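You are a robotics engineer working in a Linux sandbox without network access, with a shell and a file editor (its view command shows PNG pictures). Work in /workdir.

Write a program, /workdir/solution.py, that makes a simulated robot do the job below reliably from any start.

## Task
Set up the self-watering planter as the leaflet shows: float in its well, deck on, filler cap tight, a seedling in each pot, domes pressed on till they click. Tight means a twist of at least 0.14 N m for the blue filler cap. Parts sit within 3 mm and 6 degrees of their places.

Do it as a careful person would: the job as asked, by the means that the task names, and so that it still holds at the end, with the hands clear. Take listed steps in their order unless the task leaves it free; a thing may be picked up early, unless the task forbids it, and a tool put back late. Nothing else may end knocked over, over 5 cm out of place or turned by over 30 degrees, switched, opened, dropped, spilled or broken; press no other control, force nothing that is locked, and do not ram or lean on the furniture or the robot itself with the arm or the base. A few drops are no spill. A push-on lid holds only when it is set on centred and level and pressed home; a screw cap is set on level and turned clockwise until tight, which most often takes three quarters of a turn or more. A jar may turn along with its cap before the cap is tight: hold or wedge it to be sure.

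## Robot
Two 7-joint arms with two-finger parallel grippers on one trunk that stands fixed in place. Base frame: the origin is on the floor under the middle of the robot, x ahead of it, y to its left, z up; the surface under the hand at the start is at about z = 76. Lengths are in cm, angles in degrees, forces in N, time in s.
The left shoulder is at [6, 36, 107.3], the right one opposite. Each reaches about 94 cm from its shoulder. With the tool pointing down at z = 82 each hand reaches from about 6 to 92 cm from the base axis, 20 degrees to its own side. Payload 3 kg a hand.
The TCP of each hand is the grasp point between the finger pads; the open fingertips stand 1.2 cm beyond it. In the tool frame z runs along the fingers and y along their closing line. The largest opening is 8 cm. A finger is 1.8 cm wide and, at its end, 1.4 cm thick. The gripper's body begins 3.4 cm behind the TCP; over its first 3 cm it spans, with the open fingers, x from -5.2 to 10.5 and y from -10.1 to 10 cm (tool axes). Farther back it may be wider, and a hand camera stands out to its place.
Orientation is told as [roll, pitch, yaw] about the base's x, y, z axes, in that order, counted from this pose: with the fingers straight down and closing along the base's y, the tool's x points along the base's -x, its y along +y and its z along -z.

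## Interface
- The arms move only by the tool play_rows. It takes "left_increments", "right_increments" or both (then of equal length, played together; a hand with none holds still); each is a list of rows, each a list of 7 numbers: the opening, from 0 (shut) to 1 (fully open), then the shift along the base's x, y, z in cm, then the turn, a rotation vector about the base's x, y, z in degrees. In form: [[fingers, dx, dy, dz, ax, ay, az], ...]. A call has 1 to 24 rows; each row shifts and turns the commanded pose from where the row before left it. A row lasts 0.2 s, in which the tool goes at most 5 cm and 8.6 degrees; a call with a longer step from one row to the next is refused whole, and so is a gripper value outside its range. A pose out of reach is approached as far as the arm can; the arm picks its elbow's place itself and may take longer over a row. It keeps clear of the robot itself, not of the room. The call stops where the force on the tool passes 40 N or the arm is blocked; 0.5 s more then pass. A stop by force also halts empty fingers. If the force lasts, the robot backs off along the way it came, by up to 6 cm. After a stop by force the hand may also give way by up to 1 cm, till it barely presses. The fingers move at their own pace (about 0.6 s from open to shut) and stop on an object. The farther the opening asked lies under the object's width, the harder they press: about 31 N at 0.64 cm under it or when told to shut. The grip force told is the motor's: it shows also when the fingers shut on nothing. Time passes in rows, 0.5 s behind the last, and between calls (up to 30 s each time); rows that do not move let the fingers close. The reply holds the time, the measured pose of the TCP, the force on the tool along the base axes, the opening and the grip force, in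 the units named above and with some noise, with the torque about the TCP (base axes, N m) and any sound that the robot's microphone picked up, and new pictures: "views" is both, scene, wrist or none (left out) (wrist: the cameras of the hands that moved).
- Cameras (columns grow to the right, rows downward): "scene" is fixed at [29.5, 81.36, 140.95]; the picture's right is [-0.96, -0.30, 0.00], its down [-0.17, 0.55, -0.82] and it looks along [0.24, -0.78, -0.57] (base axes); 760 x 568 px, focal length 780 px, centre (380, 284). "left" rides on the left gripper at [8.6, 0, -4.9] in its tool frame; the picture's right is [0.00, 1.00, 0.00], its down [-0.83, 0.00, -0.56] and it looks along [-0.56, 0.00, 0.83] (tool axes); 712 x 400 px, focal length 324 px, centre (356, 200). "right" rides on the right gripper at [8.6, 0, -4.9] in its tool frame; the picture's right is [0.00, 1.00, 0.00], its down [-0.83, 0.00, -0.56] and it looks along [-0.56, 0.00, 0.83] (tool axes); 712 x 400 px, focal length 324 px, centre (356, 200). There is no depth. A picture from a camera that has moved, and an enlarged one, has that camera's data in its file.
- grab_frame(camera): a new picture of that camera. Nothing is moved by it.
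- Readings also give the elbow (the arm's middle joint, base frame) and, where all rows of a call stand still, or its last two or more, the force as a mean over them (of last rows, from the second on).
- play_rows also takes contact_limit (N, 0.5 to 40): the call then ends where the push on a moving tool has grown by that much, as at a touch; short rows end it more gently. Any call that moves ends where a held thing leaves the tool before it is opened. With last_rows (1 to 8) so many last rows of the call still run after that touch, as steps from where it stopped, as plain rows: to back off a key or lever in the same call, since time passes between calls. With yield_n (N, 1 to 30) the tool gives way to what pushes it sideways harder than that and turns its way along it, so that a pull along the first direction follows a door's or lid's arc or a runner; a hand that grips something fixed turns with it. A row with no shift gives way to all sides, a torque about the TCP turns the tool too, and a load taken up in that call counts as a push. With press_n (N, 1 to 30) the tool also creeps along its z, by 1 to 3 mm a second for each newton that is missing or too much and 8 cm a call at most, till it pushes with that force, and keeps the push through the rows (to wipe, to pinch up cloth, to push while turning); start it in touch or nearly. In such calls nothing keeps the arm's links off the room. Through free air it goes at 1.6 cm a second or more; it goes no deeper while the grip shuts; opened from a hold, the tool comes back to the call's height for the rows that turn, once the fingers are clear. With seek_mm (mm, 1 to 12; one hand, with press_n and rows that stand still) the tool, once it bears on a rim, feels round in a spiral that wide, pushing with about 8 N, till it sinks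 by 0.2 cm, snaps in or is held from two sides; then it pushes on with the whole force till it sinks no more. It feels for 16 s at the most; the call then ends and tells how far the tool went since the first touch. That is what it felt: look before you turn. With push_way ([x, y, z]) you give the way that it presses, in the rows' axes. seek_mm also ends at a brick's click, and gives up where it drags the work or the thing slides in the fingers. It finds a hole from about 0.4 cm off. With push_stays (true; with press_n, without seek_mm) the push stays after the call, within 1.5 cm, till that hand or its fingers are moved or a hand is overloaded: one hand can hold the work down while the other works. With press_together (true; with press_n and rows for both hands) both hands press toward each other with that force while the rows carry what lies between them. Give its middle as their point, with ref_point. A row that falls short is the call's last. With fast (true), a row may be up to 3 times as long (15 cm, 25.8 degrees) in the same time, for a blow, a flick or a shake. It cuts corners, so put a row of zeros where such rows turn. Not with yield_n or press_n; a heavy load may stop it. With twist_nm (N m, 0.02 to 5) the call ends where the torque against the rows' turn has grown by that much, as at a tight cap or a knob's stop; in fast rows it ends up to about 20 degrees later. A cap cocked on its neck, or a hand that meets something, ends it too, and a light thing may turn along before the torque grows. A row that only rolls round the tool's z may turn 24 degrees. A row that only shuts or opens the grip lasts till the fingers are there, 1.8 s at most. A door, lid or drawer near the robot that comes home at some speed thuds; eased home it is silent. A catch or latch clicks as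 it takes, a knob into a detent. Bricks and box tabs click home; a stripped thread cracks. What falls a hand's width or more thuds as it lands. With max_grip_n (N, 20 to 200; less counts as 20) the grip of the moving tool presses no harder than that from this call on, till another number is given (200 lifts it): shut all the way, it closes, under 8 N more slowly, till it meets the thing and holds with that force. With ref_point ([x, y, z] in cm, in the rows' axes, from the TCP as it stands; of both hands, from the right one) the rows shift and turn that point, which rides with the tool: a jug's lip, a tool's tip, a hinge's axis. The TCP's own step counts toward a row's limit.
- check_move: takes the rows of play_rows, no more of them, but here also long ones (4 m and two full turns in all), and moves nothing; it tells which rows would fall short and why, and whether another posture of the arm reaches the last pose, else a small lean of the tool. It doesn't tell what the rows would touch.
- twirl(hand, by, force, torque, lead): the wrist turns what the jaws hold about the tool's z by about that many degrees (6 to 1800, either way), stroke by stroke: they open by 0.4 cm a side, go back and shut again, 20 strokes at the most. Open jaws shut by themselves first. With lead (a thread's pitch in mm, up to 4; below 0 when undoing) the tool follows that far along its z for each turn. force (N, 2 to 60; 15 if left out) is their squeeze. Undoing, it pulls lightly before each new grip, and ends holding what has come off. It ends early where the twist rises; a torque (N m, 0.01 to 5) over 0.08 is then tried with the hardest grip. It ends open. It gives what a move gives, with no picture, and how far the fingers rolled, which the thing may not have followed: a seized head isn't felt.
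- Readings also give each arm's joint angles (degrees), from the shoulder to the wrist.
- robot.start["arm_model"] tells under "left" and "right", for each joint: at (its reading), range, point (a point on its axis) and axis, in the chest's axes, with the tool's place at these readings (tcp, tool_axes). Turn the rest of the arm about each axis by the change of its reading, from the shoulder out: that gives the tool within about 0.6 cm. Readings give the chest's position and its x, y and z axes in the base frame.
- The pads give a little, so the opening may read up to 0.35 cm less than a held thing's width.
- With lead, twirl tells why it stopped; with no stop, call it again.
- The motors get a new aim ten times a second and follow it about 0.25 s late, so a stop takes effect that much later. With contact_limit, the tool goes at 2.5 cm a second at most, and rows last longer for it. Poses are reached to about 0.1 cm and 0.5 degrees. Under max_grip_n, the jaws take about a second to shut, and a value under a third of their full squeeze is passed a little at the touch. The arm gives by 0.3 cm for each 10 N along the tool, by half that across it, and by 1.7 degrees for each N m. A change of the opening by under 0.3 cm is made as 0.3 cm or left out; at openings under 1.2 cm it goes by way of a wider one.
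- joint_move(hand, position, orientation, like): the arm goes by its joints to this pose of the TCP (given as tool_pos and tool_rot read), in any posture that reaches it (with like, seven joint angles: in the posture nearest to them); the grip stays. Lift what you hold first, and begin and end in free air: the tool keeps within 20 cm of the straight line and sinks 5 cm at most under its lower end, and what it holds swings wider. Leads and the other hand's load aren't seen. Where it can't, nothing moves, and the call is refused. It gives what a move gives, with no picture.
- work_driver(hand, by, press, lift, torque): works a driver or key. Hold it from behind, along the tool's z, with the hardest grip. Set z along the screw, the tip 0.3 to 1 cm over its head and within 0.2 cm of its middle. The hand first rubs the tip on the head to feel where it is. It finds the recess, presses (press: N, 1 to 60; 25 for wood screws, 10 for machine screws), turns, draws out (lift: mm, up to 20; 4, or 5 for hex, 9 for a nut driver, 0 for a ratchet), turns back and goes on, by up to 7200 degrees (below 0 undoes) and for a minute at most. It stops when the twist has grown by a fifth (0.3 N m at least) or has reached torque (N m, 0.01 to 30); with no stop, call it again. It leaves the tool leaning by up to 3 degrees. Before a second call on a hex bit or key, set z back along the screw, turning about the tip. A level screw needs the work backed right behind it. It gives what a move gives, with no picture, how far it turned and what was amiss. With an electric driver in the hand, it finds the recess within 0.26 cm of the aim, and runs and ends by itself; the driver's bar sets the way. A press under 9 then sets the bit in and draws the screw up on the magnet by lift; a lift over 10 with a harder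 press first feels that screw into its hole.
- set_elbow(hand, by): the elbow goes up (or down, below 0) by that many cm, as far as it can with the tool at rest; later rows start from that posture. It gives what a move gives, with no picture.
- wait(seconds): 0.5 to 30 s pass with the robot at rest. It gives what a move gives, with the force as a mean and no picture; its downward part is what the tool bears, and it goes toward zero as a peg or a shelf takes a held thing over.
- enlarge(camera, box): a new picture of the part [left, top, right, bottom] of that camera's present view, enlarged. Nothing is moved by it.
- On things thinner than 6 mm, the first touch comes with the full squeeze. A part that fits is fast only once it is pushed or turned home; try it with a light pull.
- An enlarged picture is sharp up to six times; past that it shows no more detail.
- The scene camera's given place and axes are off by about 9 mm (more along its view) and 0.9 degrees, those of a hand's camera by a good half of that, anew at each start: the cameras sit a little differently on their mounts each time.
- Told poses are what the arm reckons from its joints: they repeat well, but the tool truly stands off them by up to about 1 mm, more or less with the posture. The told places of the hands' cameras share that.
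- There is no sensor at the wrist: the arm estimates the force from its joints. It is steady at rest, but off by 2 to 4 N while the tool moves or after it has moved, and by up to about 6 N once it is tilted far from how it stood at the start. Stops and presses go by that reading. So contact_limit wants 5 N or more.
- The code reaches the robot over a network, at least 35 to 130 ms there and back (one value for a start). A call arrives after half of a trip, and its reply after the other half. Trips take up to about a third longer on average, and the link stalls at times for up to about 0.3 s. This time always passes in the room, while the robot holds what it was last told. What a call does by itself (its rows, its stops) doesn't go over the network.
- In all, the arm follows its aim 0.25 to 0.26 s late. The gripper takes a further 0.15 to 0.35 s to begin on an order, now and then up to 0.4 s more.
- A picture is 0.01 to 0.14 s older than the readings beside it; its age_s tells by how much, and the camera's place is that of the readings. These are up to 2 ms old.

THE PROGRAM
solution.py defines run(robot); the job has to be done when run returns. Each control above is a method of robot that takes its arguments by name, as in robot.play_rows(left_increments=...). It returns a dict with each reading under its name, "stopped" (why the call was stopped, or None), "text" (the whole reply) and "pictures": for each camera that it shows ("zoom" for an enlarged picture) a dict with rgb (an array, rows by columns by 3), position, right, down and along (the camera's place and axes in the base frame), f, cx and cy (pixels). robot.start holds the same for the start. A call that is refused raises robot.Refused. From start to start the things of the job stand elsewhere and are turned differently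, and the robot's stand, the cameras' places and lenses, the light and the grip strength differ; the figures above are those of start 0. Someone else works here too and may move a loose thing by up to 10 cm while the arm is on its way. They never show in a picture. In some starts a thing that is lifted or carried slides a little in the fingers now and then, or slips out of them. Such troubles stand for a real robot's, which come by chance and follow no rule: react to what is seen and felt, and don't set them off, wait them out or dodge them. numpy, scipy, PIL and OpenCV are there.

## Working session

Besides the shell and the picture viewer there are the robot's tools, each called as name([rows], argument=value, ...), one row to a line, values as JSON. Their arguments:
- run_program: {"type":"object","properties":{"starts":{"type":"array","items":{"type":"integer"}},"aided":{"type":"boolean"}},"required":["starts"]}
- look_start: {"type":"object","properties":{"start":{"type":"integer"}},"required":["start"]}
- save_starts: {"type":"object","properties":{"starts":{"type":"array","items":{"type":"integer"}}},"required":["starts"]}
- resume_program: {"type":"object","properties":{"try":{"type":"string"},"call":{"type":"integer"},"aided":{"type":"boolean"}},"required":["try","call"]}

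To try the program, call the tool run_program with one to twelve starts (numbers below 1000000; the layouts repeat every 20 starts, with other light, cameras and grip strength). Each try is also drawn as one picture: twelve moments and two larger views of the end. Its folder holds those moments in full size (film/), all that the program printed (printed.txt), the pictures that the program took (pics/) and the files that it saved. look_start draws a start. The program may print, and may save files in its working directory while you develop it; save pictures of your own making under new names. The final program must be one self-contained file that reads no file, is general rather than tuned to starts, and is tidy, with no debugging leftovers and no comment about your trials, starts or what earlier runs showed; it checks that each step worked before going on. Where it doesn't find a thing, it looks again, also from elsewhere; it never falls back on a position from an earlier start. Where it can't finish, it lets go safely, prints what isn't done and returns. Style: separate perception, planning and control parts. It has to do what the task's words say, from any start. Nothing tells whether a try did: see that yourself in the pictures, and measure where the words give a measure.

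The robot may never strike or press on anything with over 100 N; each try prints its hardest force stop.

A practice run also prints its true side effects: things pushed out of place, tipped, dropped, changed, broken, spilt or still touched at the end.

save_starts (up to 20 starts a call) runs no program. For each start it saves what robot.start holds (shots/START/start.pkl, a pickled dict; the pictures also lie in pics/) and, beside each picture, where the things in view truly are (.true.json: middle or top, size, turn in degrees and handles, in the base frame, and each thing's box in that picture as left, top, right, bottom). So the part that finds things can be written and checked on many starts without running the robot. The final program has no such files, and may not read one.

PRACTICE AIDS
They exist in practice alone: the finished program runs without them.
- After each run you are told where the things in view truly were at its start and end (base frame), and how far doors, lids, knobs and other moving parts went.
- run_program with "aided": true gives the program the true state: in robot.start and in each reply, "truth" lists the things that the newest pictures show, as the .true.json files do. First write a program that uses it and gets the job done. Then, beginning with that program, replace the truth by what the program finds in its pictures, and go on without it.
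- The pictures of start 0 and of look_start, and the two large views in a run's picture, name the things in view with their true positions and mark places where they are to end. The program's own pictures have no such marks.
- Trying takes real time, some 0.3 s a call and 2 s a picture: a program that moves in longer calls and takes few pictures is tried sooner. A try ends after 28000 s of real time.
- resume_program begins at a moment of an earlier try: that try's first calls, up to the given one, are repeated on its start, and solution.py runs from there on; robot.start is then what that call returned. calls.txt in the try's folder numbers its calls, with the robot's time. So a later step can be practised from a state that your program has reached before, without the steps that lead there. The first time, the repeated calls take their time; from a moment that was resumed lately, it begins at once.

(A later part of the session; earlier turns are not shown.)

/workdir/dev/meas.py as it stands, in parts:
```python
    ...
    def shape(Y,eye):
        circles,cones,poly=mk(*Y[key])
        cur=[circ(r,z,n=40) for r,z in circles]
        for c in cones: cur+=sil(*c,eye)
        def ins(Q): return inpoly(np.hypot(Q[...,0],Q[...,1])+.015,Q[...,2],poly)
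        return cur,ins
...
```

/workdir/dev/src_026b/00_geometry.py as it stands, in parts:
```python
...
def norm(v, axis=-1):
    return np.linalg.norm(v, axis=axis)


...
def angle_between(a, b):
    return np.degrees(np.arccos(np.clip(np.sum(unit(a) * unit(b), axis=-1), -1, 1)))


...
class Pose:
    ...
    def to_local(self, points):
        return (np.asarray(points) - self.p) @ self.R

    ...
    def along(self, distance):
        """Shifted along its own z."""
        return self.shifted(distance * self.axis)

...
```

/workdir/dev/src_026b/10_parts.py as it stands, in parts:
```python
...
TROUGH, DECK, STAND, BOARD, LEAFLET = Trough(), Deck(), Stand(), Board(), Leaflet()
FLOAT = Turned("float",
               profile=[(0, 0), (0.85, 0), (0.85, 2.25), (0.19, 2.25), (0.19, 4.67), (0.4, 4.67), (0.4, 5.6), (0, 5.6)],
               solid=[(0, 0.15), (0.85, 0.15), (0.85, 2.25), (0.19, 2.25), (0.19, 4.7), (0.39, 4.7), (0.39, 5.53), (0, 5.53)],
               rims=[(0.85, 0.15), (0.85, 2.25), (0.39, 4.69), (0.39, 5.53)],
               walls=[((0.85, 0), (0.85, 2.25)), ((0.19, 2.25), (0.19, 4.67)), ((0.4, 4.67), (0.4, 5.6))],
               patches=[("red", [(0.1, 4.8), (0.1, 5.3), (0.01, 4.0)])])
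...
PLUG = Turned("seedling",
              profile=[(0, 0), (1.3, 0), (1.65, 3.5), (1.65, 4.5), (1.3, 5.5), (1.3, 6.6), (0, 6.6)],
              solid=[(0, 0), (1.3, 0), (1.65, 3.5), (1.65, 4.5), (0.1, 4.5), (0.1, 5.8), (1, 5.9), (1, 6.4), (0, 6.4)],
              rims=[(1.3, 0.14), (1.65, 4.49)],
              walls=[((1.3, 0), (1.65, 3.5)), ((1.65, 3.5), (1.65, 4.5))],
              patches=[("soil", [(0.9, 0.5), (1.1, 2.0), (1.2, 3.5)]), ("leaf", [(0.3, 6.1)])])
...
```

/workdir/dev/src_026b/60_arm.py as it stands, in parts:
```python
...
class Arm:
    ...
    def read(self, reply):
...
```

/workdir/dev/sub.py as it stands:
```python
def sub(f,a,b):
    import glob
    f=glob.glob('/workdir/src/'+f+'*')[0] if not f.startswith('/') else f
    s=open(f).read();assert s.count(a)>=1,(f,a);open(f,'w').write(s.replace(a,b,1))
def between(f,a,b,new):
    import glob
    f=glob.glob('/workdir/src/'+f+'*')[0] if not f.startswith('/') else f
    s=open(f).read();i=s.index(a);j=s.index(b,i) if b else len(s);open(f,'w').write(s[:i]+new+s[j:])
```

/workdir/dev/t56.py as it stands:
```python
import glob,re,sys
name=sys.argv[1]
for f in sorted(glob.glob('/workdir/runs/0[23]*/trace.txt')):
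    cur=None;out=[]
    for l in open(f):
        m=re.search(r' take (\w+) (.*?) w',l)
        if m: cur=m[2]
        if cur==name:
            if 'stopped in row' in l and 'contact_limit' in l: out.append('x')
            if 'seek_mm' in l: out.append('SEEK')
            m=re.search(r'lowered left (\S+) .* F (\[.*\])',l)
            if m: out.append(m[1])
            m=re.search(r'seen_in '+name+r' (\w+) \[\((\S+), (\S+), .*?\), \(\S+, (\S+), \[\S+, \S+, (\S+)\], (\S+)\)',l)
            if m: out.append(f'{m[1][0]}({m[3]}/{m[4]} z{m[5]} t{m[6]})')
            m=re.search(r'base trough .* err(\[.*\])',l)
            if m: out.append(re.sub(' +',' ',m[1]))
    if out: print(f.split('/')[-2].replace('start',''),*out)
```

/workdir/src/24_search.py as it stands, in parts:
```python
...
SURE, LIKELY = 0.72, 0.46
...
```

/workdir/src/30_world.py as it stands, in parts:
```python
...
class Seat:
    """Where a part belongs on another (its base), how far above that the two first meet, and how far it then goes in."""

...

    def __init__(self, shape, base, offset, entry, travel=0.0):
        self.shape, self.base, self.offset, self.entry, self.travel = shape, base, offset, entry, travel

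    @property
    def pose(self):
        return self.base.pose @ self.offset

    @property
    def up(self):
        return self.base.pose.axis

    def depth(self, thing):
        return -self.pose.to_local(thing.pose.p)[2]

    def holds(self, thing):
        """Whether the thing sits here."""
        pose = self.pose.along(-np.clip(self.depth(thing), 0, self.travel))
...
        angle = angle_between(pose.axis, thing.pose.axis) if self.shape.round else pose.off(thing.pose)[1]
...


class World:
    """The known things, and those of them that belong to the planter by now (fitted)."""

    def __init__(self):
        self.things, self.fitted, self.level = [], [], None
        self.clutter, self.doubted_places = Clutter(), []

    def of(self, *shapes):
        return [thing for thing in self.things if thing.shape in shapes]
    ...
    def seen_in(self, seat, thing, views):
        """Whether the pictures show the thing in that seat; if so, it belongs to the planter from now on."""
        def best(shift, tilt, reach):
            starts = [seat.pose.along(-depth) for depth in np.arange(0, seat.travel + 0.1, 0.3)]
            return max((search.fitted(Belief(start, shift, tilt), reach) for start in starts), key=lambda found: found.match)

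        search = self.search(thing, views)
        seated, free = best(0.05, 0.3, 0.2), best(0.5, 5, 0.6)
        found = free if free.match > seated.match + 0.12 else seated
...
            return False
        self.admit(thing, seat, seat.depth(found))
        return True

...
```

View /workdir/v/a.png

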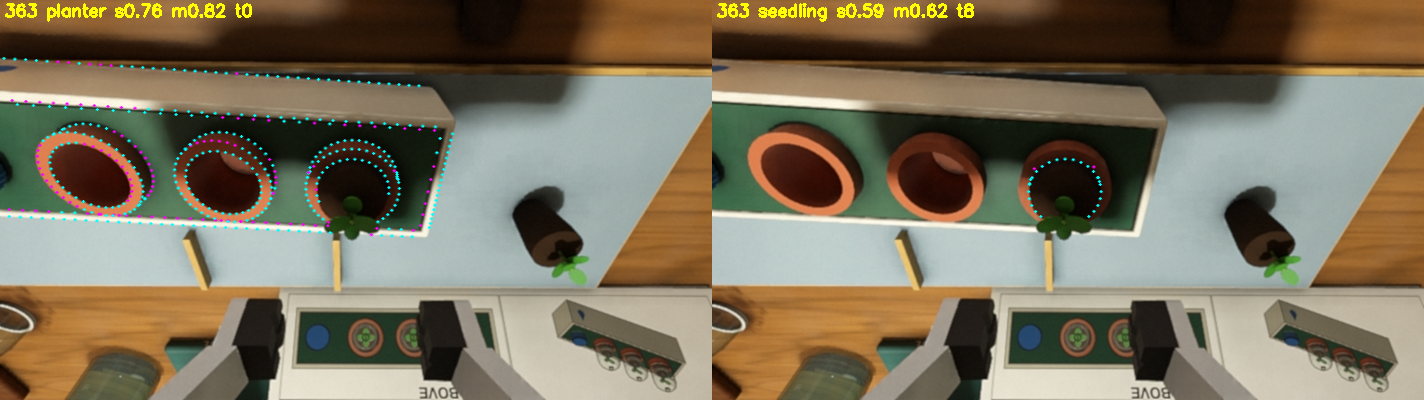

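```bash
cd /workdir && python - <<'E'
exec(open('/workdir/dev/sub.py').read())
between('30','    def holds(self, thing)','class World','''    def holds(self, thing):
        """Whether the thing sits here."""
        pose = self.pose.along(-np.clip(self.depth(thing), 0, self.travel))
        off = pose.to_local(thing.middle) - self.shape.middle
        angle = angle_between(pose.axis, thing.pose.axis) if self.shape.round else pose.off(thing.pose)[1]
        limits = self.LEEWAY.get(self.shape, (0.3, 0.3, 5))
        return thing.shape is self.shape and np.all(np.less((norm(off[:2]), abs(off[2]), angle), limits))


''')
sub('30','''how far it then goes in."""

''','''how far it then goes in."""

    # How far aside, high and tilted a seated part may seem: the trough's white walls and a seedling's soil show poorly.
    LEEWAY = {DECK: (0.7, 0.18, 3.2), PLUG: (0.6, 0.7, 10)}

''')
sub('30','''        if found.certainty < (0.35 if thing.shape in (FLOAT, PLUG) else LIKELY) or not seat.holds(found):
''','''        shows = seated.certainty > (0.35 if thing.shape in (FLOAT, PLUG) else LIKELY) or free.score > SURE
        if not (shows and seat.holds(found)):
''')
E
sed -n 1,36p src/30_world.py; grep -n -A16 "def seen_in" src/30_world.py; grep -n -A22 "def lower" src/64_handler.py; python dev/t56.py float | grep -- "1.79\|-0.44" | cut -c1-300;  python dev/t56.py "filler cap" | grep -v ^030 | cut -c1-150; ./build.sh dev/hook.py; python -c "import solution"
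```

```text
# ======================================================================================================
# Perception: what is known of the table, kept up to date from new pictures
# ======================================================================================================

COUNTS = {FLOAT: 1, CAP: 1, POT: 3, PLUG: 3, DOME: 3}
STAND_Z = TABLE_Z + BOARD.THICKNESS - STAND.low[2]


class Seat:
    """Where a part belongs on another (its base), how far above that the two first meet, and how far it then goes in."""

    # How far aside, high and tilted a seated part may seem: the trough's white walls and a seedling's soil show poorly.
    LEEWAY = {DECK: (0.7, 0.18, 3.2), PLUG: (0.6, 0.7, 10)}

    def __init__(self, shape, base, offset, entry, travel=0.0):
        self.shape, self.base, self.offset, self.entry, self.travel = shape, base, offset, entry, travel

    @property
    def pose(self):
        return self.base.pose @ self.offset

    @property
    def up(self):
        return self.base.pose.axis

    def depth(self, thing):
        return -self.pose.to_local(thing.pose.p)[2]

    def holds(self, thing):
        """Whether the thing sits here."""
        pose = self.pose.along(-np.clip(self.depth(thing), 0, self.travel))
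        off = pose.to_local(thing.middle) - self.shape.middle
        angle = angle_between(pose.axis, thing.pose.axis) if self.shape.round else pose.off(thing.pose)[1]
        limits = self.LEEWAY.get(self.shape, (0.3, 0.3, 5))
        return thing.shape is self.shape and np.all(np.less((norm(off[:2]), abs(off[2]), angle), limits))

170:    def seen_in(self, seat, thing, views):
171-        """Whether the pictures show the thing in that seat; if so, it belongs to the planter from now on."""
172-        def best(shift, tilt, reach):
173-            starts = [seat.pose.along(-depth) for depth in np.arange(0, seat.travel + 0.1, 0.3)]
174-            return max((search.fitted(Belief(start, shift, tilt), reach) for start in starts), key=lambda found: found.match)
175-
176-        search = self.search(thing, views)
177-        seated, free = best(0.05, 0.3, 0.2), best(0.5, 5, 0.6)
178-        found = free if free.match > seated.match + 0.12 else seated
179-        shows = seated.certainty > (0.35 if thing.shape in (FLOAT, PLUG) else LIKELY) or free.score > SURE
180-        if not (shows and seat.holds(found)):
181-            return False
182-        self.admit(thing, seat, seat.depth(found))
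183-        return True
184-
185-    def admit(self, thing, seat, depth):
186-        thing.pose = seat.pose.along(-np.clip(depth, 0, seat.travel))
77:    def lower(self, arm, seat, tool):
78-        """Lets the load down, in small circles where it meets a rim; returns how far it stays above its seat."""
79-        def above(height, aside=0.0):
80-            return tool.shifted(max(height, 0.02) * seat.up + aside)
81-
82-        def left():
83-            return (arm.pose.p - tool.p) @ seat.up
84-
85-        arm.settle(above(seat.entry + 0.5))
86-        arm.feel((above(seat.entry - 0.4), 0.1), (above(0), 0.18))
87-        if seat.base in self.world.fitted:
88-            rim = left()
89-            if rim > min(self.SLACK[seat.shape], 0.3):
90-                circles = [above(rim - 0.28 * share, 0.15 * turn(720 * share * EZ)[0]) for share in np.linspace(0, 1, 17)]
91-                arm.follow([above(rim + 0.3)])
92-                arm.feel(*((pose, 0.15) for pose in (*circles, above(0))), limit=10)
93-            if left() > self.SLACK[seat.shape] and seat.shape in (FLOAT, CAP):
94-                arm.press(8, seek_mm=3, push_way=(-seat.up).tolist())
95-        return left()
96-
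97-    def let_go(self, arm):
98-        arm.load = None
99-        arm.open_to(arm.grips.release)
025_10 F(0.17/0.26 z0.55 t5.5) -0.01 [-0.1 -0.01 -0.03] x SEEK -0.44 T(0.6/0.63 z0.7 t4.3)
025_5 F(0.21/0.23 z0.18 t7.5) [0.01 0.11 0.05] x SEEK 1.79 [0. 0.11 0.04] x SEEK T(0.6/0.56 z0.23 t3.5)
025_0 F(0.21/0.24 z-0.04 t5.8) x 0.27 x SEEK -0.09 T(0.53/0.54 z0.08 t1.2) x T(0.72/0.76 z-0.44 t3.4)
025_10 0.05 T(0.68/0.71 z0.11 t2.0) x T(0.63/0.69 z-0.4 t2.0)
025_11 F(0.24/0.32 z-0.68 t6.6) -0.01 T(0.67/0.7 z0.52 t14.5) x T(0.69/0.73 z-0.42 t3.6)
025_15 0.02 T(0.72/0.71 z0.08 t2.1) x T(0.7/0.7 z-0.51 t2.9)
025_3 -0.03 F(0.46/0.71 z-0.91 t2.1) T(0.66/0.76 z-0.98 t2.9) x F(0.41/0.51 z-0.54 t7.9) F(0.23/0.76 z-0.97 t2.6) 0.14 T(0.72/0.56 z-0.17 t2.8) x T(0.
025_5 0.03 T(0.71/0.72 z0.12 t0.5) x T(0.7/0.71 z-0.51 t3.0)
026_41 x SEEK -0.07 T(0.71/0.7 z0.1 t2.8) x T(0.73/0.74 z-0.45 t3.1)
026_42 -0.01 T(0.7/0.71 z0.06 t0.6) x T(0.72/0.73 z-0.42 t8.2)
026_44 x SEEK -0.16 T(0.55/0.52 z-0.2 t7.5) x T(0.72/0.73 z-0.44 t3.3)
026_51 x SEEK -0.12 T(0.66/0.66 z0.02 t2.9) x T(0.73/0.73 z-0.55 t3.3)
026_52 F(0.24/0.28 z-0.79 t16.1) 0.00 T(0.69/0.67 z0.01 t1.3) x T(0.71/0.73 z-0.54 t2.5)
026_56 0.04 T(0.65/0.68 z0.04 t1.6) x T(0.64/0.66 z-0.4 t8.4)
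026_57 0.03 T(0.68/0.7 z0.1 t2.6) x T(0.7/0.73 z-0.5 t2.6)
026_58 x SEEK -0.17 T(0.64/0.65 z0.02 t1.6) x T(0.71/0.73 z-0.52 t3.1)
027_51 x SEEK -0.09 T(0.66/0.67 z0.02 t3.1) x T(0.71/0.72 z-0.51 t3.1)
027_63 0.00 T(0.69/0.69 z0.04 t2.2) x T(0.69/0.69 z-0.55 t7.7)
027_66 -0.00 T(0.71/0.69 z0.1 t2.5) x T(0.68/0.72 z-0.38 t3.6)
027_67 0.01 T(0.69/0.68 z0.01 t1.2) x T(0.67/0.67 z-0.47 t8.5)
027_69 0.03 F(0.18/0.47 z1.28 t2.8) F(0.3/0.65 z-0.42 t18.5) F(0.28/0.33 z-0.69 t8.5)
027_73 x SEEK -0.02 T(0.65/0.67 z0.0 t1.9) x T(0.65/0.68 z-0.57 t3.4)
027_74 x SEEK -0.18 x T(0.73/0.75 z-0.35 t2.9)
027_79 0.05 T(0.71/0.73 z-0.61 t4.4) x T(0.74/0.74 z-0.44 t2.9)
```

```bash
cd /workdir && ls && wc -l src/*.py && cat build.sh && cat dev/hook.py && cat dev/brief.sh
```

```text
build.sh
dev
mont.py
par.sh
pics
runs
sheet.py
shots
solution.py
src
start0
summ.py
summ.txt
v
   154 src/00_geometry.py
   328 src/10_parts.py
   220 src/20_views.py
    83 src/22_fit.py
   235 src/24_search.py
    63 src/26_clutter.py
   205 src/30_world.py
    97 src/40_kinematics.py
    74 src/42_hand.py
   256 src/44_planner.py
    71 src/46_router.py
   136 src/60_arm.py
   149 src/62_mover.py
   162 src/64_handler.py
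   175 src/70_job.py
  2408 total
#!/bin/bash
cd /workdir && cat src/[0-9]*.py "$@" > solution.py


# ---------------- development hooks (not part of the final program) ----------------
import pickle, time, traceback
np.set_printoptions(precision=2, suppress=True, linewidth=200)
_LOG, _T = [], {'truth': [], 't': 0}
_NAMES = {'white planter trough': TROUGH, 'cork float': FLOAT, 'green planter deck': DECK, 'small clay pot': POT, 'basil seedling plug': PLUG, 'clear dome': DOME, 'blue filler cap': CAP}
_OUT = []
def say(*a):
    _OUT.append(' '.join(map(str, ('%5.0f' % _T['t'], len(_LOG), *a))))
    if _T.get('echo'): _print(_OUT[-1])
_print = print
def print(*a):
    say('!!', *a); _T.get('echo') or _print(len(_LOG), *a)
    k = str(a[0]).split(':')[0]; _T[k] = _T.get(k, 0) + 1
    if _T[k] > 4 or _T['t'] > 2400: raise RuntimeError('dev abort')
class Spy:
    def __init__(s, robot): s.robot, s.start, s.Refused = robot, robot.start, robot.Refused
    def __getattr__(s, name):
        def call(**k):
            t0, s0 = time.time(), _T['t']
            try: r = getattr(s.robot, name)(**k)
            except s.Refused as e:
                _LOG.append((name, k, str(e))); say('REFUSED', name, e); raise
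            _LOG.append((name, k, {**r, 'pictures': {c: {**p, 'rgb': cv2.imencode('.png', np.asarray(p['rgb']))[1]} for c, p in (r.get('pictures') or {}).items()}}))
            if r.get('truth'): _T['truth'] = r['truth']
            _T['t'] = r.get('time_s', _T['t']); _T.setdefault('wall', []).append((name, time.time() - t0, _T['t'] - s0, len(k.get('left_increments') or k.get('right_increments') or [])))
            extra = [l for l in r['text'].split('\n') if l.strip() and not l.startswith(('left_', 'right_', 'chest', 'time_s', 'stops so far')) and 'joints allow' not in l]
            if name not in ('grab_frame', 'enlarge') and extra and 'every row is in reach' not in r['text']:
                h = k.get('hand') or ('left' if 'left_increments' in k else 'right')
                say('  ', name, {a: b for a, b in k.items() if 'incr' not in a}, ' / '.join(extra).replace("; the commanded pose now lies on the row's line, as far along as the tool got", '')[:330], r.get(h + '_tool_pos'), r.get(h + '_contact_force'))
            return r
        return call
def terr(t):
    c = [q for q in _T['truth'] if _NAMES.get(q['name']) is t.shape]
    if not c: return ''
    q = min(c, key=lambda q: norm(t.middle - q['centre']))
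    return f" err{t.middle - q['centre']} tilt {t.pose.tilt:.1f}/{q['tilt']}" + ('' if t.shape.round else f" yaw{wrap(t.pose.yaw - q['yaw']):.1f}")
def after(cls, name, f):
    old = getattr(cls, name)
    def new(*a, **k):
        r = old(*a, **k); f(r, *a, **k); return r
    setattr(cls, name, new)
def before(cls, name, f):
    old = getattr(cls, name)
    def new(*a, **k):
        f(*a, **k); return old(*a, **k)
    setattr(cls, name, new)
def tool_text(arm, t):
    c = arm.kinematics.coordinates(t.p, t.R); return f'{c[:3].round(1)} y{c[6]:.0f} l{c[3:5].round()}'
_F = []
after(Search, 'fitted', lambda r, *a: _F.append(r))
def best(shape):
    c = [t for t in _F if t.shape is shape]; _F[:] = [t for t in _F if t.shape is not shape]
    t = max(c, key=lambda t: t.score, default=None); return f's{t.score:.2f} m{t.match:.2f} n{len(c)}' if t else ''
before(World, 'refit', lambda *a: _F.clear())
before(World, 'refit_planter', lambda *a: _F.clear())
after(World, 'refit', lambda r, w, t, v: say('  refit', t.name, len(v), best(t.shape), t.middle, f't{t.pose.tilt:.0f}', terr(t)))
after(World, 'refit_planter', lambda r, w, v: say('  planter', [f'{f.match:.2f}' for f in _F], terr(w.one(TROUGH))) or _F.clear())
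before(World, 'seen_in', lambda *a: _F.clear())
after(World, 'seen_in', lambda r, w, s, t, v: say('  seen_in', t.name, r, [(round(f.score, 2), round(f.match, 2), s.pose.to_local(f.pose.p).round(2).tolist(), round(angle_between(f.pose.axis, s.up).item(), 1)) for f in (max(_F[:len(_F) // 2], key=lambda f: f.match), max(_F[len(_F) // 2:], key=lambda f: f.match))]))
after(World, 'refit_base', lambda r, w, t, a: say('  base', t.name, [f'{f.match:.2f}' for f in _F], t.middle, terr(t)))
after(World, 'find_again', lambda r, w, t, v: say('  found again', t.name, best(t.shape), t.middle, round(t.pose.yaw), terr(t)))
after(World, 'find_parts', lambda r, w, sh, v, c, h: say('  parts', sh.name, [(t.middle.round(1).tolist(), round(t.score, 2), round(t.pose.tilt)) for t in w.loose(sh)], 'doubt', len(r)))
after(World, 'find_large', lambda r, w, *a: say('  large', [(t.name, t.middle.round(1).tolist(), round(t.score, 2), round(t.pose.yaw), round(t.pose.tilt)) for t in w.things]))
after(Search, 'held', lambda r, s, pose, tool: say('  held', r.name, f'm{r.match:.2f}', 'slid', (r.middle - pose.to_world(r.shape.middle)) @ tool.R, turn_vector(r.pose.R @ pose.R.T) @ tool.R, terr(r)))
before(Handler, 'shove', lambda s, p: say('take shove', p.arm.hand, p.thing.name, f'cost {p.cost:.1f}', tool_text(p.arm, p.tool), p.shift))
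before(Handler, 'take', lambda s, p: say('take', p.arm.hand, p.thing.name, f'w{p.grips.width} cost {p.cost:.1f}', tool_text(p.arm, p.thing.pose @ p.grip), '->', p.goal.p.round(1), f'tilt {p.thing.pose.tilt:.0f}>{p.goal.tilt:.0f}'))
after(Handler, 'lower', lambda r, s, arm, seat, tool: say('  lowered', f'left {r:.2f}', 'off', arm.pose.p - tool.p, 'F', arm.force, 'op', arm.opening, 'dq %.0f' % abs(arm.joints - arm.kinematics.solve(arm.pose.p[None], arm.pose.R[None])[0]).max()))
after(Job, 'look_over', lambda r, j: say('  over', [(round(f.score, 2), round(f.match, 2)) for f in _F if f.shape is DOME]))
before(Job, 'attempt', lambda s, name, *a, **k: say('==', name))
after(Arm, 'unwind', lambda r, a: say('  unwound', a.hand, a.joints.round()))
_run = run
def run(robot):
    t0 = time.time()
    try: _run(Spy(robot))
    except Exception as e: say(traceback.format_exc()); _print(e if 'dev abort' in str(e) else traceback.format_exc()[-600:])
    finally:
        if not _T.get('echo'):
            open('trace.txt', 'w').write('\n'.join(_OUT) + '\n'); pickle.dump((dict(robot.start), _LOG), open('log.pkl', 'wb')); pickle.dump(_T.get('wall'), open('wall.pkl', 'wb'))
        _print('calls', len(_LOG), 'pictures', sum(l[0] in ('grab_frame', 'enlarge') for l in _LOG), 'sim %.0f real %.0f cpu %.0f' % (_T['t'], time.time() - t0, time.process_time()))
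#!/bin/bash
# brief trace: troubles, stops, plans
for r in "$@"; do echo "#### $r"; grep -E '!!|take |leant|REFUSED|Traceback|stopped in row|unwound|found again|parts |False|twirl|heard|fell|short' /workdir/runs/$r/trace.txt | grep -v "changed by as much" | sed -e "s/'push_way': \[[^]]*\]//" -e "s/{'hand': '[a-z]*', 'by': 360, 'force': 25, 'torque': 0.25, 'lead': 3}//" | cut -c1-${W:-170}; done
```

```bash
cd /workdir && cat src/70_job.py
```

```text
# ======================================================================================================
# The job
# ======================================================================================================

class Job:
    """The leaflet's steps in their order, each checked, and tried anew where it went wrong."""

    TRIES = 10
    TORQUE, PITCH_MM, LEAST_TURN = 0.25, 3, 150

    def __init__(self, robot):
        arms = [Arm(robot, hand) for hand in HANDS]
        self.world = World()
        self.planner = Planner(self.world, arms)
        self.mover = Mover(arms, self.planner)
        self.scout = Scout(self.world, self.mover)
        self.handler = Handler(self.world, self.mover)
        self.snaps_before, self.cap_turned = {}, 0.0

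    def steps(self):
        yield "find the parts", self.scout.survey
        yield "stand the trough firmly", self.steady_trough
        yield "put the float in its well", partial(self.fit, FLOAT)
        yield "put the deck on", partial(self.fit, DECK)
        yield "screw the filler cap tight", self.screw_cap
        for shape, number in itertools.product((POT, PLUG), range(3)):
            yield f"put {shape.name} {number + 1} in", partial(self.fit, shape, number)
        for number in range(3):
            yield f"press dome {number + 1} on", partial(self.click_dome, number)
        yield "look it all over", self.look_over

    def run(self):
        steps = list(self.steps())
        while steps and self.attempt(*steps[0]):
            steps.pop(0)
        for arm in self.mover.arms:
            self.attempt(f"clear the {arm.hand} hand", partial(self.clear, arm), looking=False)
        print("Not done: " + "; ".join(name for name, _ in steps) + "." if steps else "The planter is set up.")

    def attempt(self, name, action, looking=True):
        """Tries a step till it works; before a new try the hands back off, and what was lost is looked for."""
        for tries in range(self.TRIES):
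            try:
                if tries:
                    self.mover.back_off()
                if looking and self.world.things:
                    self.scout.find_missing()
                action()
                return True
            except Trouble as trouble:
                print(f"To {name}: {trouble}.")
                if isinstance(trouble, Lost):
                    self.scout.forget(trouble.thing)
        return False

    def clear(self, arm):
        if arm.load:
            self.handler.set_down(arm)
        self.mover.park(arm)

    def take_for(self, seat):
        """Takes up a part for that seat; one that lies badly for it is first brought to a free spot."""
        for arm in self.mover.arms:
            if arm.load and arm.load.shape is seat.shape and arm.attempts < 2 and self.planner.endings(arm, [seat.pose]):
                return arm
            if arm.load:
                self.handler.set_down(arm)
        for _ in range(6):
            things = self.world.loose(seat.shape)
            things = [thing for thing in things if self.world.is_on_planter(thing)] or things
            direct, detour = self.planner.best_transfer(things, lambda thing: [seat.pose]), None
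            if seat.shape.round:
                detour = self.planner.detour(things, direct)
            elif not direct or things[0].pose.tilt > 3:
                direct = self.planner.best_transfer(things, lambda thing: [seat.pose], spare=True)
            if isinstance(detour, Shove):
                self.handler.shove(detour)
            elif detour:
                self.handler.take(detour)
                self.handler.put_aside(detour.arm, [detour.goal])
            elif direct:
                self.handler.take(direct)
                return direct.arm
            else:
                break
        raise Lost(things[0], f"no {seat.shape.name} can be grasped")

    def fit(self, shape, number=0):
        """Brings a part into its seat, unless one sits there already, and returns it."""
        world, seat = self.world, self.world.seats(shape)[number]
        for thing in world.of(shape):
            if seat.holds(thing) and not self.mover.holds(thing):
                world.admit(thing, seat, seat.depth(thing))
                return thing
        arm = self.take_for(seat)
        thing = arm.load
        self.handler.put(arm, seat)
        self.handler.check(arm, seat, thing)
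        return thing

    def steady_trough(self):
        """Sets the trough wholly onto the board where it would rock under a push."""
        trough = self.world.one(TROUGH)
        if self.mover.holds(trough) or not self.world.stands_firm(trough):
            goals = self.planner.firm_places(trough)[:60:10]
            plans = (self.planner.best_transfer([trough], lambda _: [goal]) for goal in goals)
            plan = None if self.mover.holds(trough) else next(filter(None, plans), None)
            if plan:
                self.handler.take(plan)
            if self.mover.holds(trough):
                self.handler.put_aside(self.mover.holds(trough), [plan.goal] if plan else goals)
        self.world.level = trough.pose.p[2]

    def screw_cap(self):
        """Sets the cap on and turns it till it is tight, while the other hand holds the planter down."""
        cap, seat = self.fit(CAP), self.world.seats(CAP)[0]
        arm = self.mover.arm_for(cap.middle - seat.base.middle)
        helper = self.planner.other(arm)
        spot = seat.base.pose @ Pose([0.7 - DECK.HALF[0], 0, DECK.THICKNESS])
        self.handler.touch(helper, spot, [seat.base, self.world.one(TROUGH)], span(30, 15), (0, 10, 20))
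        helper.press(10, push_way=[0, 0, -1], push_stays=True)
        grips = [Pose([0, 0, 1.35], tool_rotation(yaw)) for yaw in range(0, 360, 15)]
        costs = self.planner.stances(arm, [cap.pose @ grip for grip in grips], GRIPS[CAP].opening)
        self.handler.reach_for(arm, cap, grips[np.argmin(costs)], GRIPS[CAP].opening, alone=False)
        for _ in range(5):
            rolled, tight = arm.twirl(360, self.TORQUE, self.PITCH_MM)
            self.cap_turned += rolled
            if tight or rolled < 350:
                break
        jammed = tight and self.cap_turned < self.LEAST_TURN
        if jammed:
            self.cap_turned = 0
            arm.twirl(-self.LEAST_TURN, 2 * self.TORQUE, -self.PITCH_MM)
        arm.open_to(GRIPS[CAP].opening)
        arm.follow([arm.pose.along(-7)], 2.0)
        helper.follow([helper.pose.along(-7)], 2.0)
        self.handler.check(arm, seat, cap)
        if jammed or not tight:
            raise Trouble("the cap did not go down tight")

    def click_dome(self, number):
        """Sets a dome on, and presses on its knob, harder and harder, till it clicks."""
        def clicked():
            return self.mover.snaps > self.snaps_before[number]

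        seat = self.world.seats(DOME)[number]
        if number not in self.snaps_before or not any(map(seat.holds, self.world.of(DOME))):
            self.snaps_before[number] = self.mover.snaps
        dome = self.fit(DOME, number)
        if not clicked():
            arm = self.mover.nearest(dome.middle)
            self.handler.touch(arm, dome.pose.along(DOME.height), [dome], range(0, 360, 15), (0,))
            for force in (10, 15, 20, 25, 30):
                if not clicked():
                    arm.press(force)
            arm.follow([arm.pose.along(-4)], 2.0)
            if not clicked():
                self.world.fitted.remove(dome)
                self.take_for(seat)
                raise Trouble("no click was heard, so the dome is set on anew")

    def look_over(self):
        """Sees that the domes are all still on; one that is not is put on anew."""
        world = self.world
        for number in range(3):
            self.click_dome(number)
        views = self.scout.views_of(world.one(DECK).middle, 2, 24)
        world.refit_planter(views)
        for dome in world.of(DOME):
            if world.search(dome, views).near(dome.pose, 1).certainty < LIKELY:
                raise Lost(dome, "a dome is no longer on its pot")


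def run(robot):
    Job(robot).run()
```

```bash
cd /workdir && cat src/64_handler.py
```

```text
# ======================================================================================================
# Control: taking a part up and setting it down
# ======================================================================================================

class Handler:
    """Grasps and places under the eye of the hand's camera, and by feel over the last centimetres."""

    HOVER = 5.0
    SLACK = {FLOAT: 0.3, DECK: 0.19, CAP: 0.42, POT: 0.6, PLUG: 0.6, DOME: 0.3}  # a part this near its seat is in

    def __init__(self, world, mover):
        self.world, self.mover, self.planner = world, mover, mover.planner

    @staticmethod
    def close_look(arm, thing, margin=1.0):
        return arm.look(thing.pose.to_world(grid(*zip(thing.shape.low - margin, thing.shape.high + margin))))

    def reach_for(self, arm, thing, grip, opening, alone=True):
        """Brings the open fingers around the thing, looking on the way."""
        planned, views = thing.pose @ grip, []
        arm.order = opening
        with self.planner.shunning(arm, planned):
            self.mover.travel(arm, [planned.along(-APPROACH)], alone)
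        self.world.check_neighbours(arm.look(), thing)
        for back, then in ((APPROACH, 3.5), (3.5, 0.0)):
            views.append(self.close_look(arm, thing))
            before = thing.pose
            self.world.refit(thing, views[-1:])
            if len(views) > 1 and thing.pose.off(before)[0] < 0.6:
                self.world.refit(thing, views)
            tool = thing.pose @ grip
            if np.any(np.greater(tool.off(planned), (0.6, 6))):
                if tool.off(planned)[0] > 2 or np.isinf(self.planner.judge(arm, [tool], opening)[0]):
                    raise Trouble(f"the {thing.name} lies otherwise than planned for")
            with self.planner.shunning(arm, tool):
                arm.follow([tool.along(-back)], 2.0)
                if arm.feel((tool.along(-then - 0.6), 0.5), (tool.along(-then), 0.2), limit=8)["stopped"]:
                    raise Lost(thing, f"the hand touched something on its way to the {thing.name}")
        arm.settle(tool)

    def take(self, plan):
        arm, thing, grips = plan.arm, plan.thing, plan.grips
        self.reach_for(arm, thing, plan.grip, grips.opening)
        with self.planner.shunning(arm, arm.pose):
            arm.open_to(0)
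            if not -0.5 < arm.opening - grips.width < 0.35:
                arm.open_to(grips.opening)
                raise Lost(thing, f"the fingers did not shut on the {thing.name} as they should")
        if thing.shape is DECK and not self.world.of(STAND):
            self.world.things.append(Thing(STAND, thing.pose))
        arm.load, arm.grips, arm.hold, arm.attempts = thing, grips, arm.pose.inverse() @ thing.pose, 0
        arm.follow([arm.pose.shifted(3.5 * EZ)], 1.2)

    def hover(self, arm, seat, goals):
        """Brings the load over its seat and measures both; returns the tool pose in which it will sit."""
        load, world = arm.load, self.world
        for _ in range(4):
            lift = (seat.entry + self.HOVER) * seat.up
            ends = self.planner.endings(arm, goals or [seat.pose])
            if not ends:
                raise Trouble(f"the {load.name} can't be set down the way it is held")
            end = ends[self.mover.travel(arm, [(end @ arm.hold.inverse()).shifted(lift) for end in ends])]
            offset = seat.base.pose.inverse() @ end
            close = arm.look(np.vstack([load.skin, end.to_world(load.shape.skin * [1.3, 1.3, 1])]))
            held = Search(load.shape, [close], None).held(load.pose, arm.pose)
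            if held.match > 0.35:
                load.move_to(held.pose)
                arm.hold = arm.pose.inverse() @ load.pose
            if seat.base in world.fitted:
                world.refit_planter([arm.look()])
                world.refit_base(seat.base, close)
            tool = seat.base.pose @ offset @ arm.hold.inverse()
            if np.all(np.less(tool.shifted(lift).off(arm.pose), (0.5, 3))):
                return tool
        raise Trouble(f"the {load.name} does not come to rest over its place")

    def lower(self, arm, seat, tool):
        """Lets the load down, in small circles where it meets a rim; returns how far it stays above its seat."""
        def above(height, aside=0.0):
            return tool.shifted(max(height, 0.02) * seat.up + aside)

        def left():
            return (arm.pose.p - tool.p) @ seat.up

        arm.settle(above(seat.entry + 0.5))
        arm.feel((above(seat.entry - 0.4), 0.1), (above(0), 0.18))
        if seat.base in self.world.fitted:
            rim = left()
            if rim > min(self.SLACK[seat.shape], 0.3):
                circles = [above(rim - 0.28 * share, 0.15 * turn(720 * share * EZ)[0]) for share in np.linspace(0, 1, 17)]
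                arm.follow([above(rim + 0.3)])
                arm.feel(*((pose, 0.15) for pose in (*circles, above(0))), limit=10)
            if left() > self.SLACK[seat.shape] and seat.shape in (FLOAT, CAP):
                arm.press(8, seek_mm=3, push_way=(-seat.up).tolist())
        return left()

    def let_go(self, arm):
        arm.load = None
        arm.open_to(arm.grips.release)
        arm.follow([arm.pose.along(-2), arm.pose.along(-7)], 2.0)

    def put(self, arm, seat, goals=None):
        """Sets the load into its seat, lets go and backs off."""
        for _ in range(2 if seat.shape.round else 4):
            arm.attempts += 1
            tool = self.hover(arm, seat, goals)
            if self.lower(arm, seat, tool) < (0.6 if goals else self.SLACK[seat.shape]):
                return self.let_go(arm)
            arm.follow([tool.shifted((seat.entry + self.HOVER) * seat.up)], 1.5)
        raise Trouble(f"the {seat.shape.name} does not go into its place")

    def check(self, arm, seat, thing):
        views = [arm.look()]
        if thing.shape is not DECK:
            self.world.refit_planter(views)
        if not self.world.seen_in(seat, thing, views):
            raise Lost(thing, f"the {thing.name} does not sit as it should")

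    def touch(self, arm, spot, ignore, yaws, leans):
        """Brings the shut fingertips down on that spot till they touch it."""
        tools = [spot @ Pose(R=tool_rotation(yaw, lean)).along(-1.2) for yaw in yaws for lean in leans]
        costs = self.planner.stances(arm, tools, 0, ignore) + [tool.off(arm.pose)[1] / 60 for tool in tools]
        tools = [tools[i] for i in np.argsort(costs)]
        arm.order = 0
        tool = tools[self.mover.travel(arm, [tool.shifted(3 * spot.axis) for tool in tools])]
        arm.settle(tool.shifted(0.8 * spot.axis))
        if not arm.feel((tool.shifted(-0.7 * spot.axis), 0.12))["stopped"]:
            raise Lost(ignore[0], f"the {ignore[0].name} was not felt where it was seen")

    def set_down(self, arm):
        """Gets rid of the load on a free spot, or else right under the hand."""
        thing = arm.load
        rests = self.planner.standing_rests(thing) + self.planner.lying_rests(thing) if thing.shape.round else []
        if arm.attempts < 5 and self.planner.endings(arm, rests):
            return self.put_aside(arm, rests)
        arm.feel((arm.pose.shifted((TABLE_Z - thing.skin[:, 2].min()) * EZ), 0.2))
        self.let_go(arm)
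        raise Lost(thing, f"the {thing.name} had to be set down where it was")

    def put_aside(self, arm, goals):
        """Sets the load down in one of those poses on the table or the board, and sees how it stays."""
        thing = arm.load
        self.put(arm, Seat(thing.shape, Thing(BOARD, Pose()), Pose(), entry=0.2), goals)
        if thing.shape.round and thing.pose.tilt < 120:
            R = tilted(LYING[thing.shape], bearing(thing.pose.axis)) if thing.pose.tilt > 45 else np.eye(3)
            spot = thing.middle if thing.pose.tilt > 45 else thing.pose.p
            thing.move_to(Pose(self.world.ground().rest(thing.shape, R, spot[None, :2])[0], R))
        self.world.refit(thing, [self.close_look(arm, thing, 2.0)])

    def shove(self, plan):
        """Pushes a thing out of a tight place; where it then lies has to be seen anew."""
        arm, thing, tool = plan.arm, plan.thing, plan.tool
        arm.order = 0
        with self.planner.shunning(arm, tool):
            self.mover.travel(arm, [tool.along(-APPROACH)])
            if not arm.feel((tool, 0.4), limit=8)["stopped"]:
                arm.feel((tool.shifted(plan.shift), 0.4), limit=8)
                thing.pose = thing.pose.shifted(arm.pose.p - tool.p)
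            arm.follow([arm.pose.along(-APPROACH)], 2.0)
        raise Lost(thing, f"the {thing.name} had to be pushed into the open")
```

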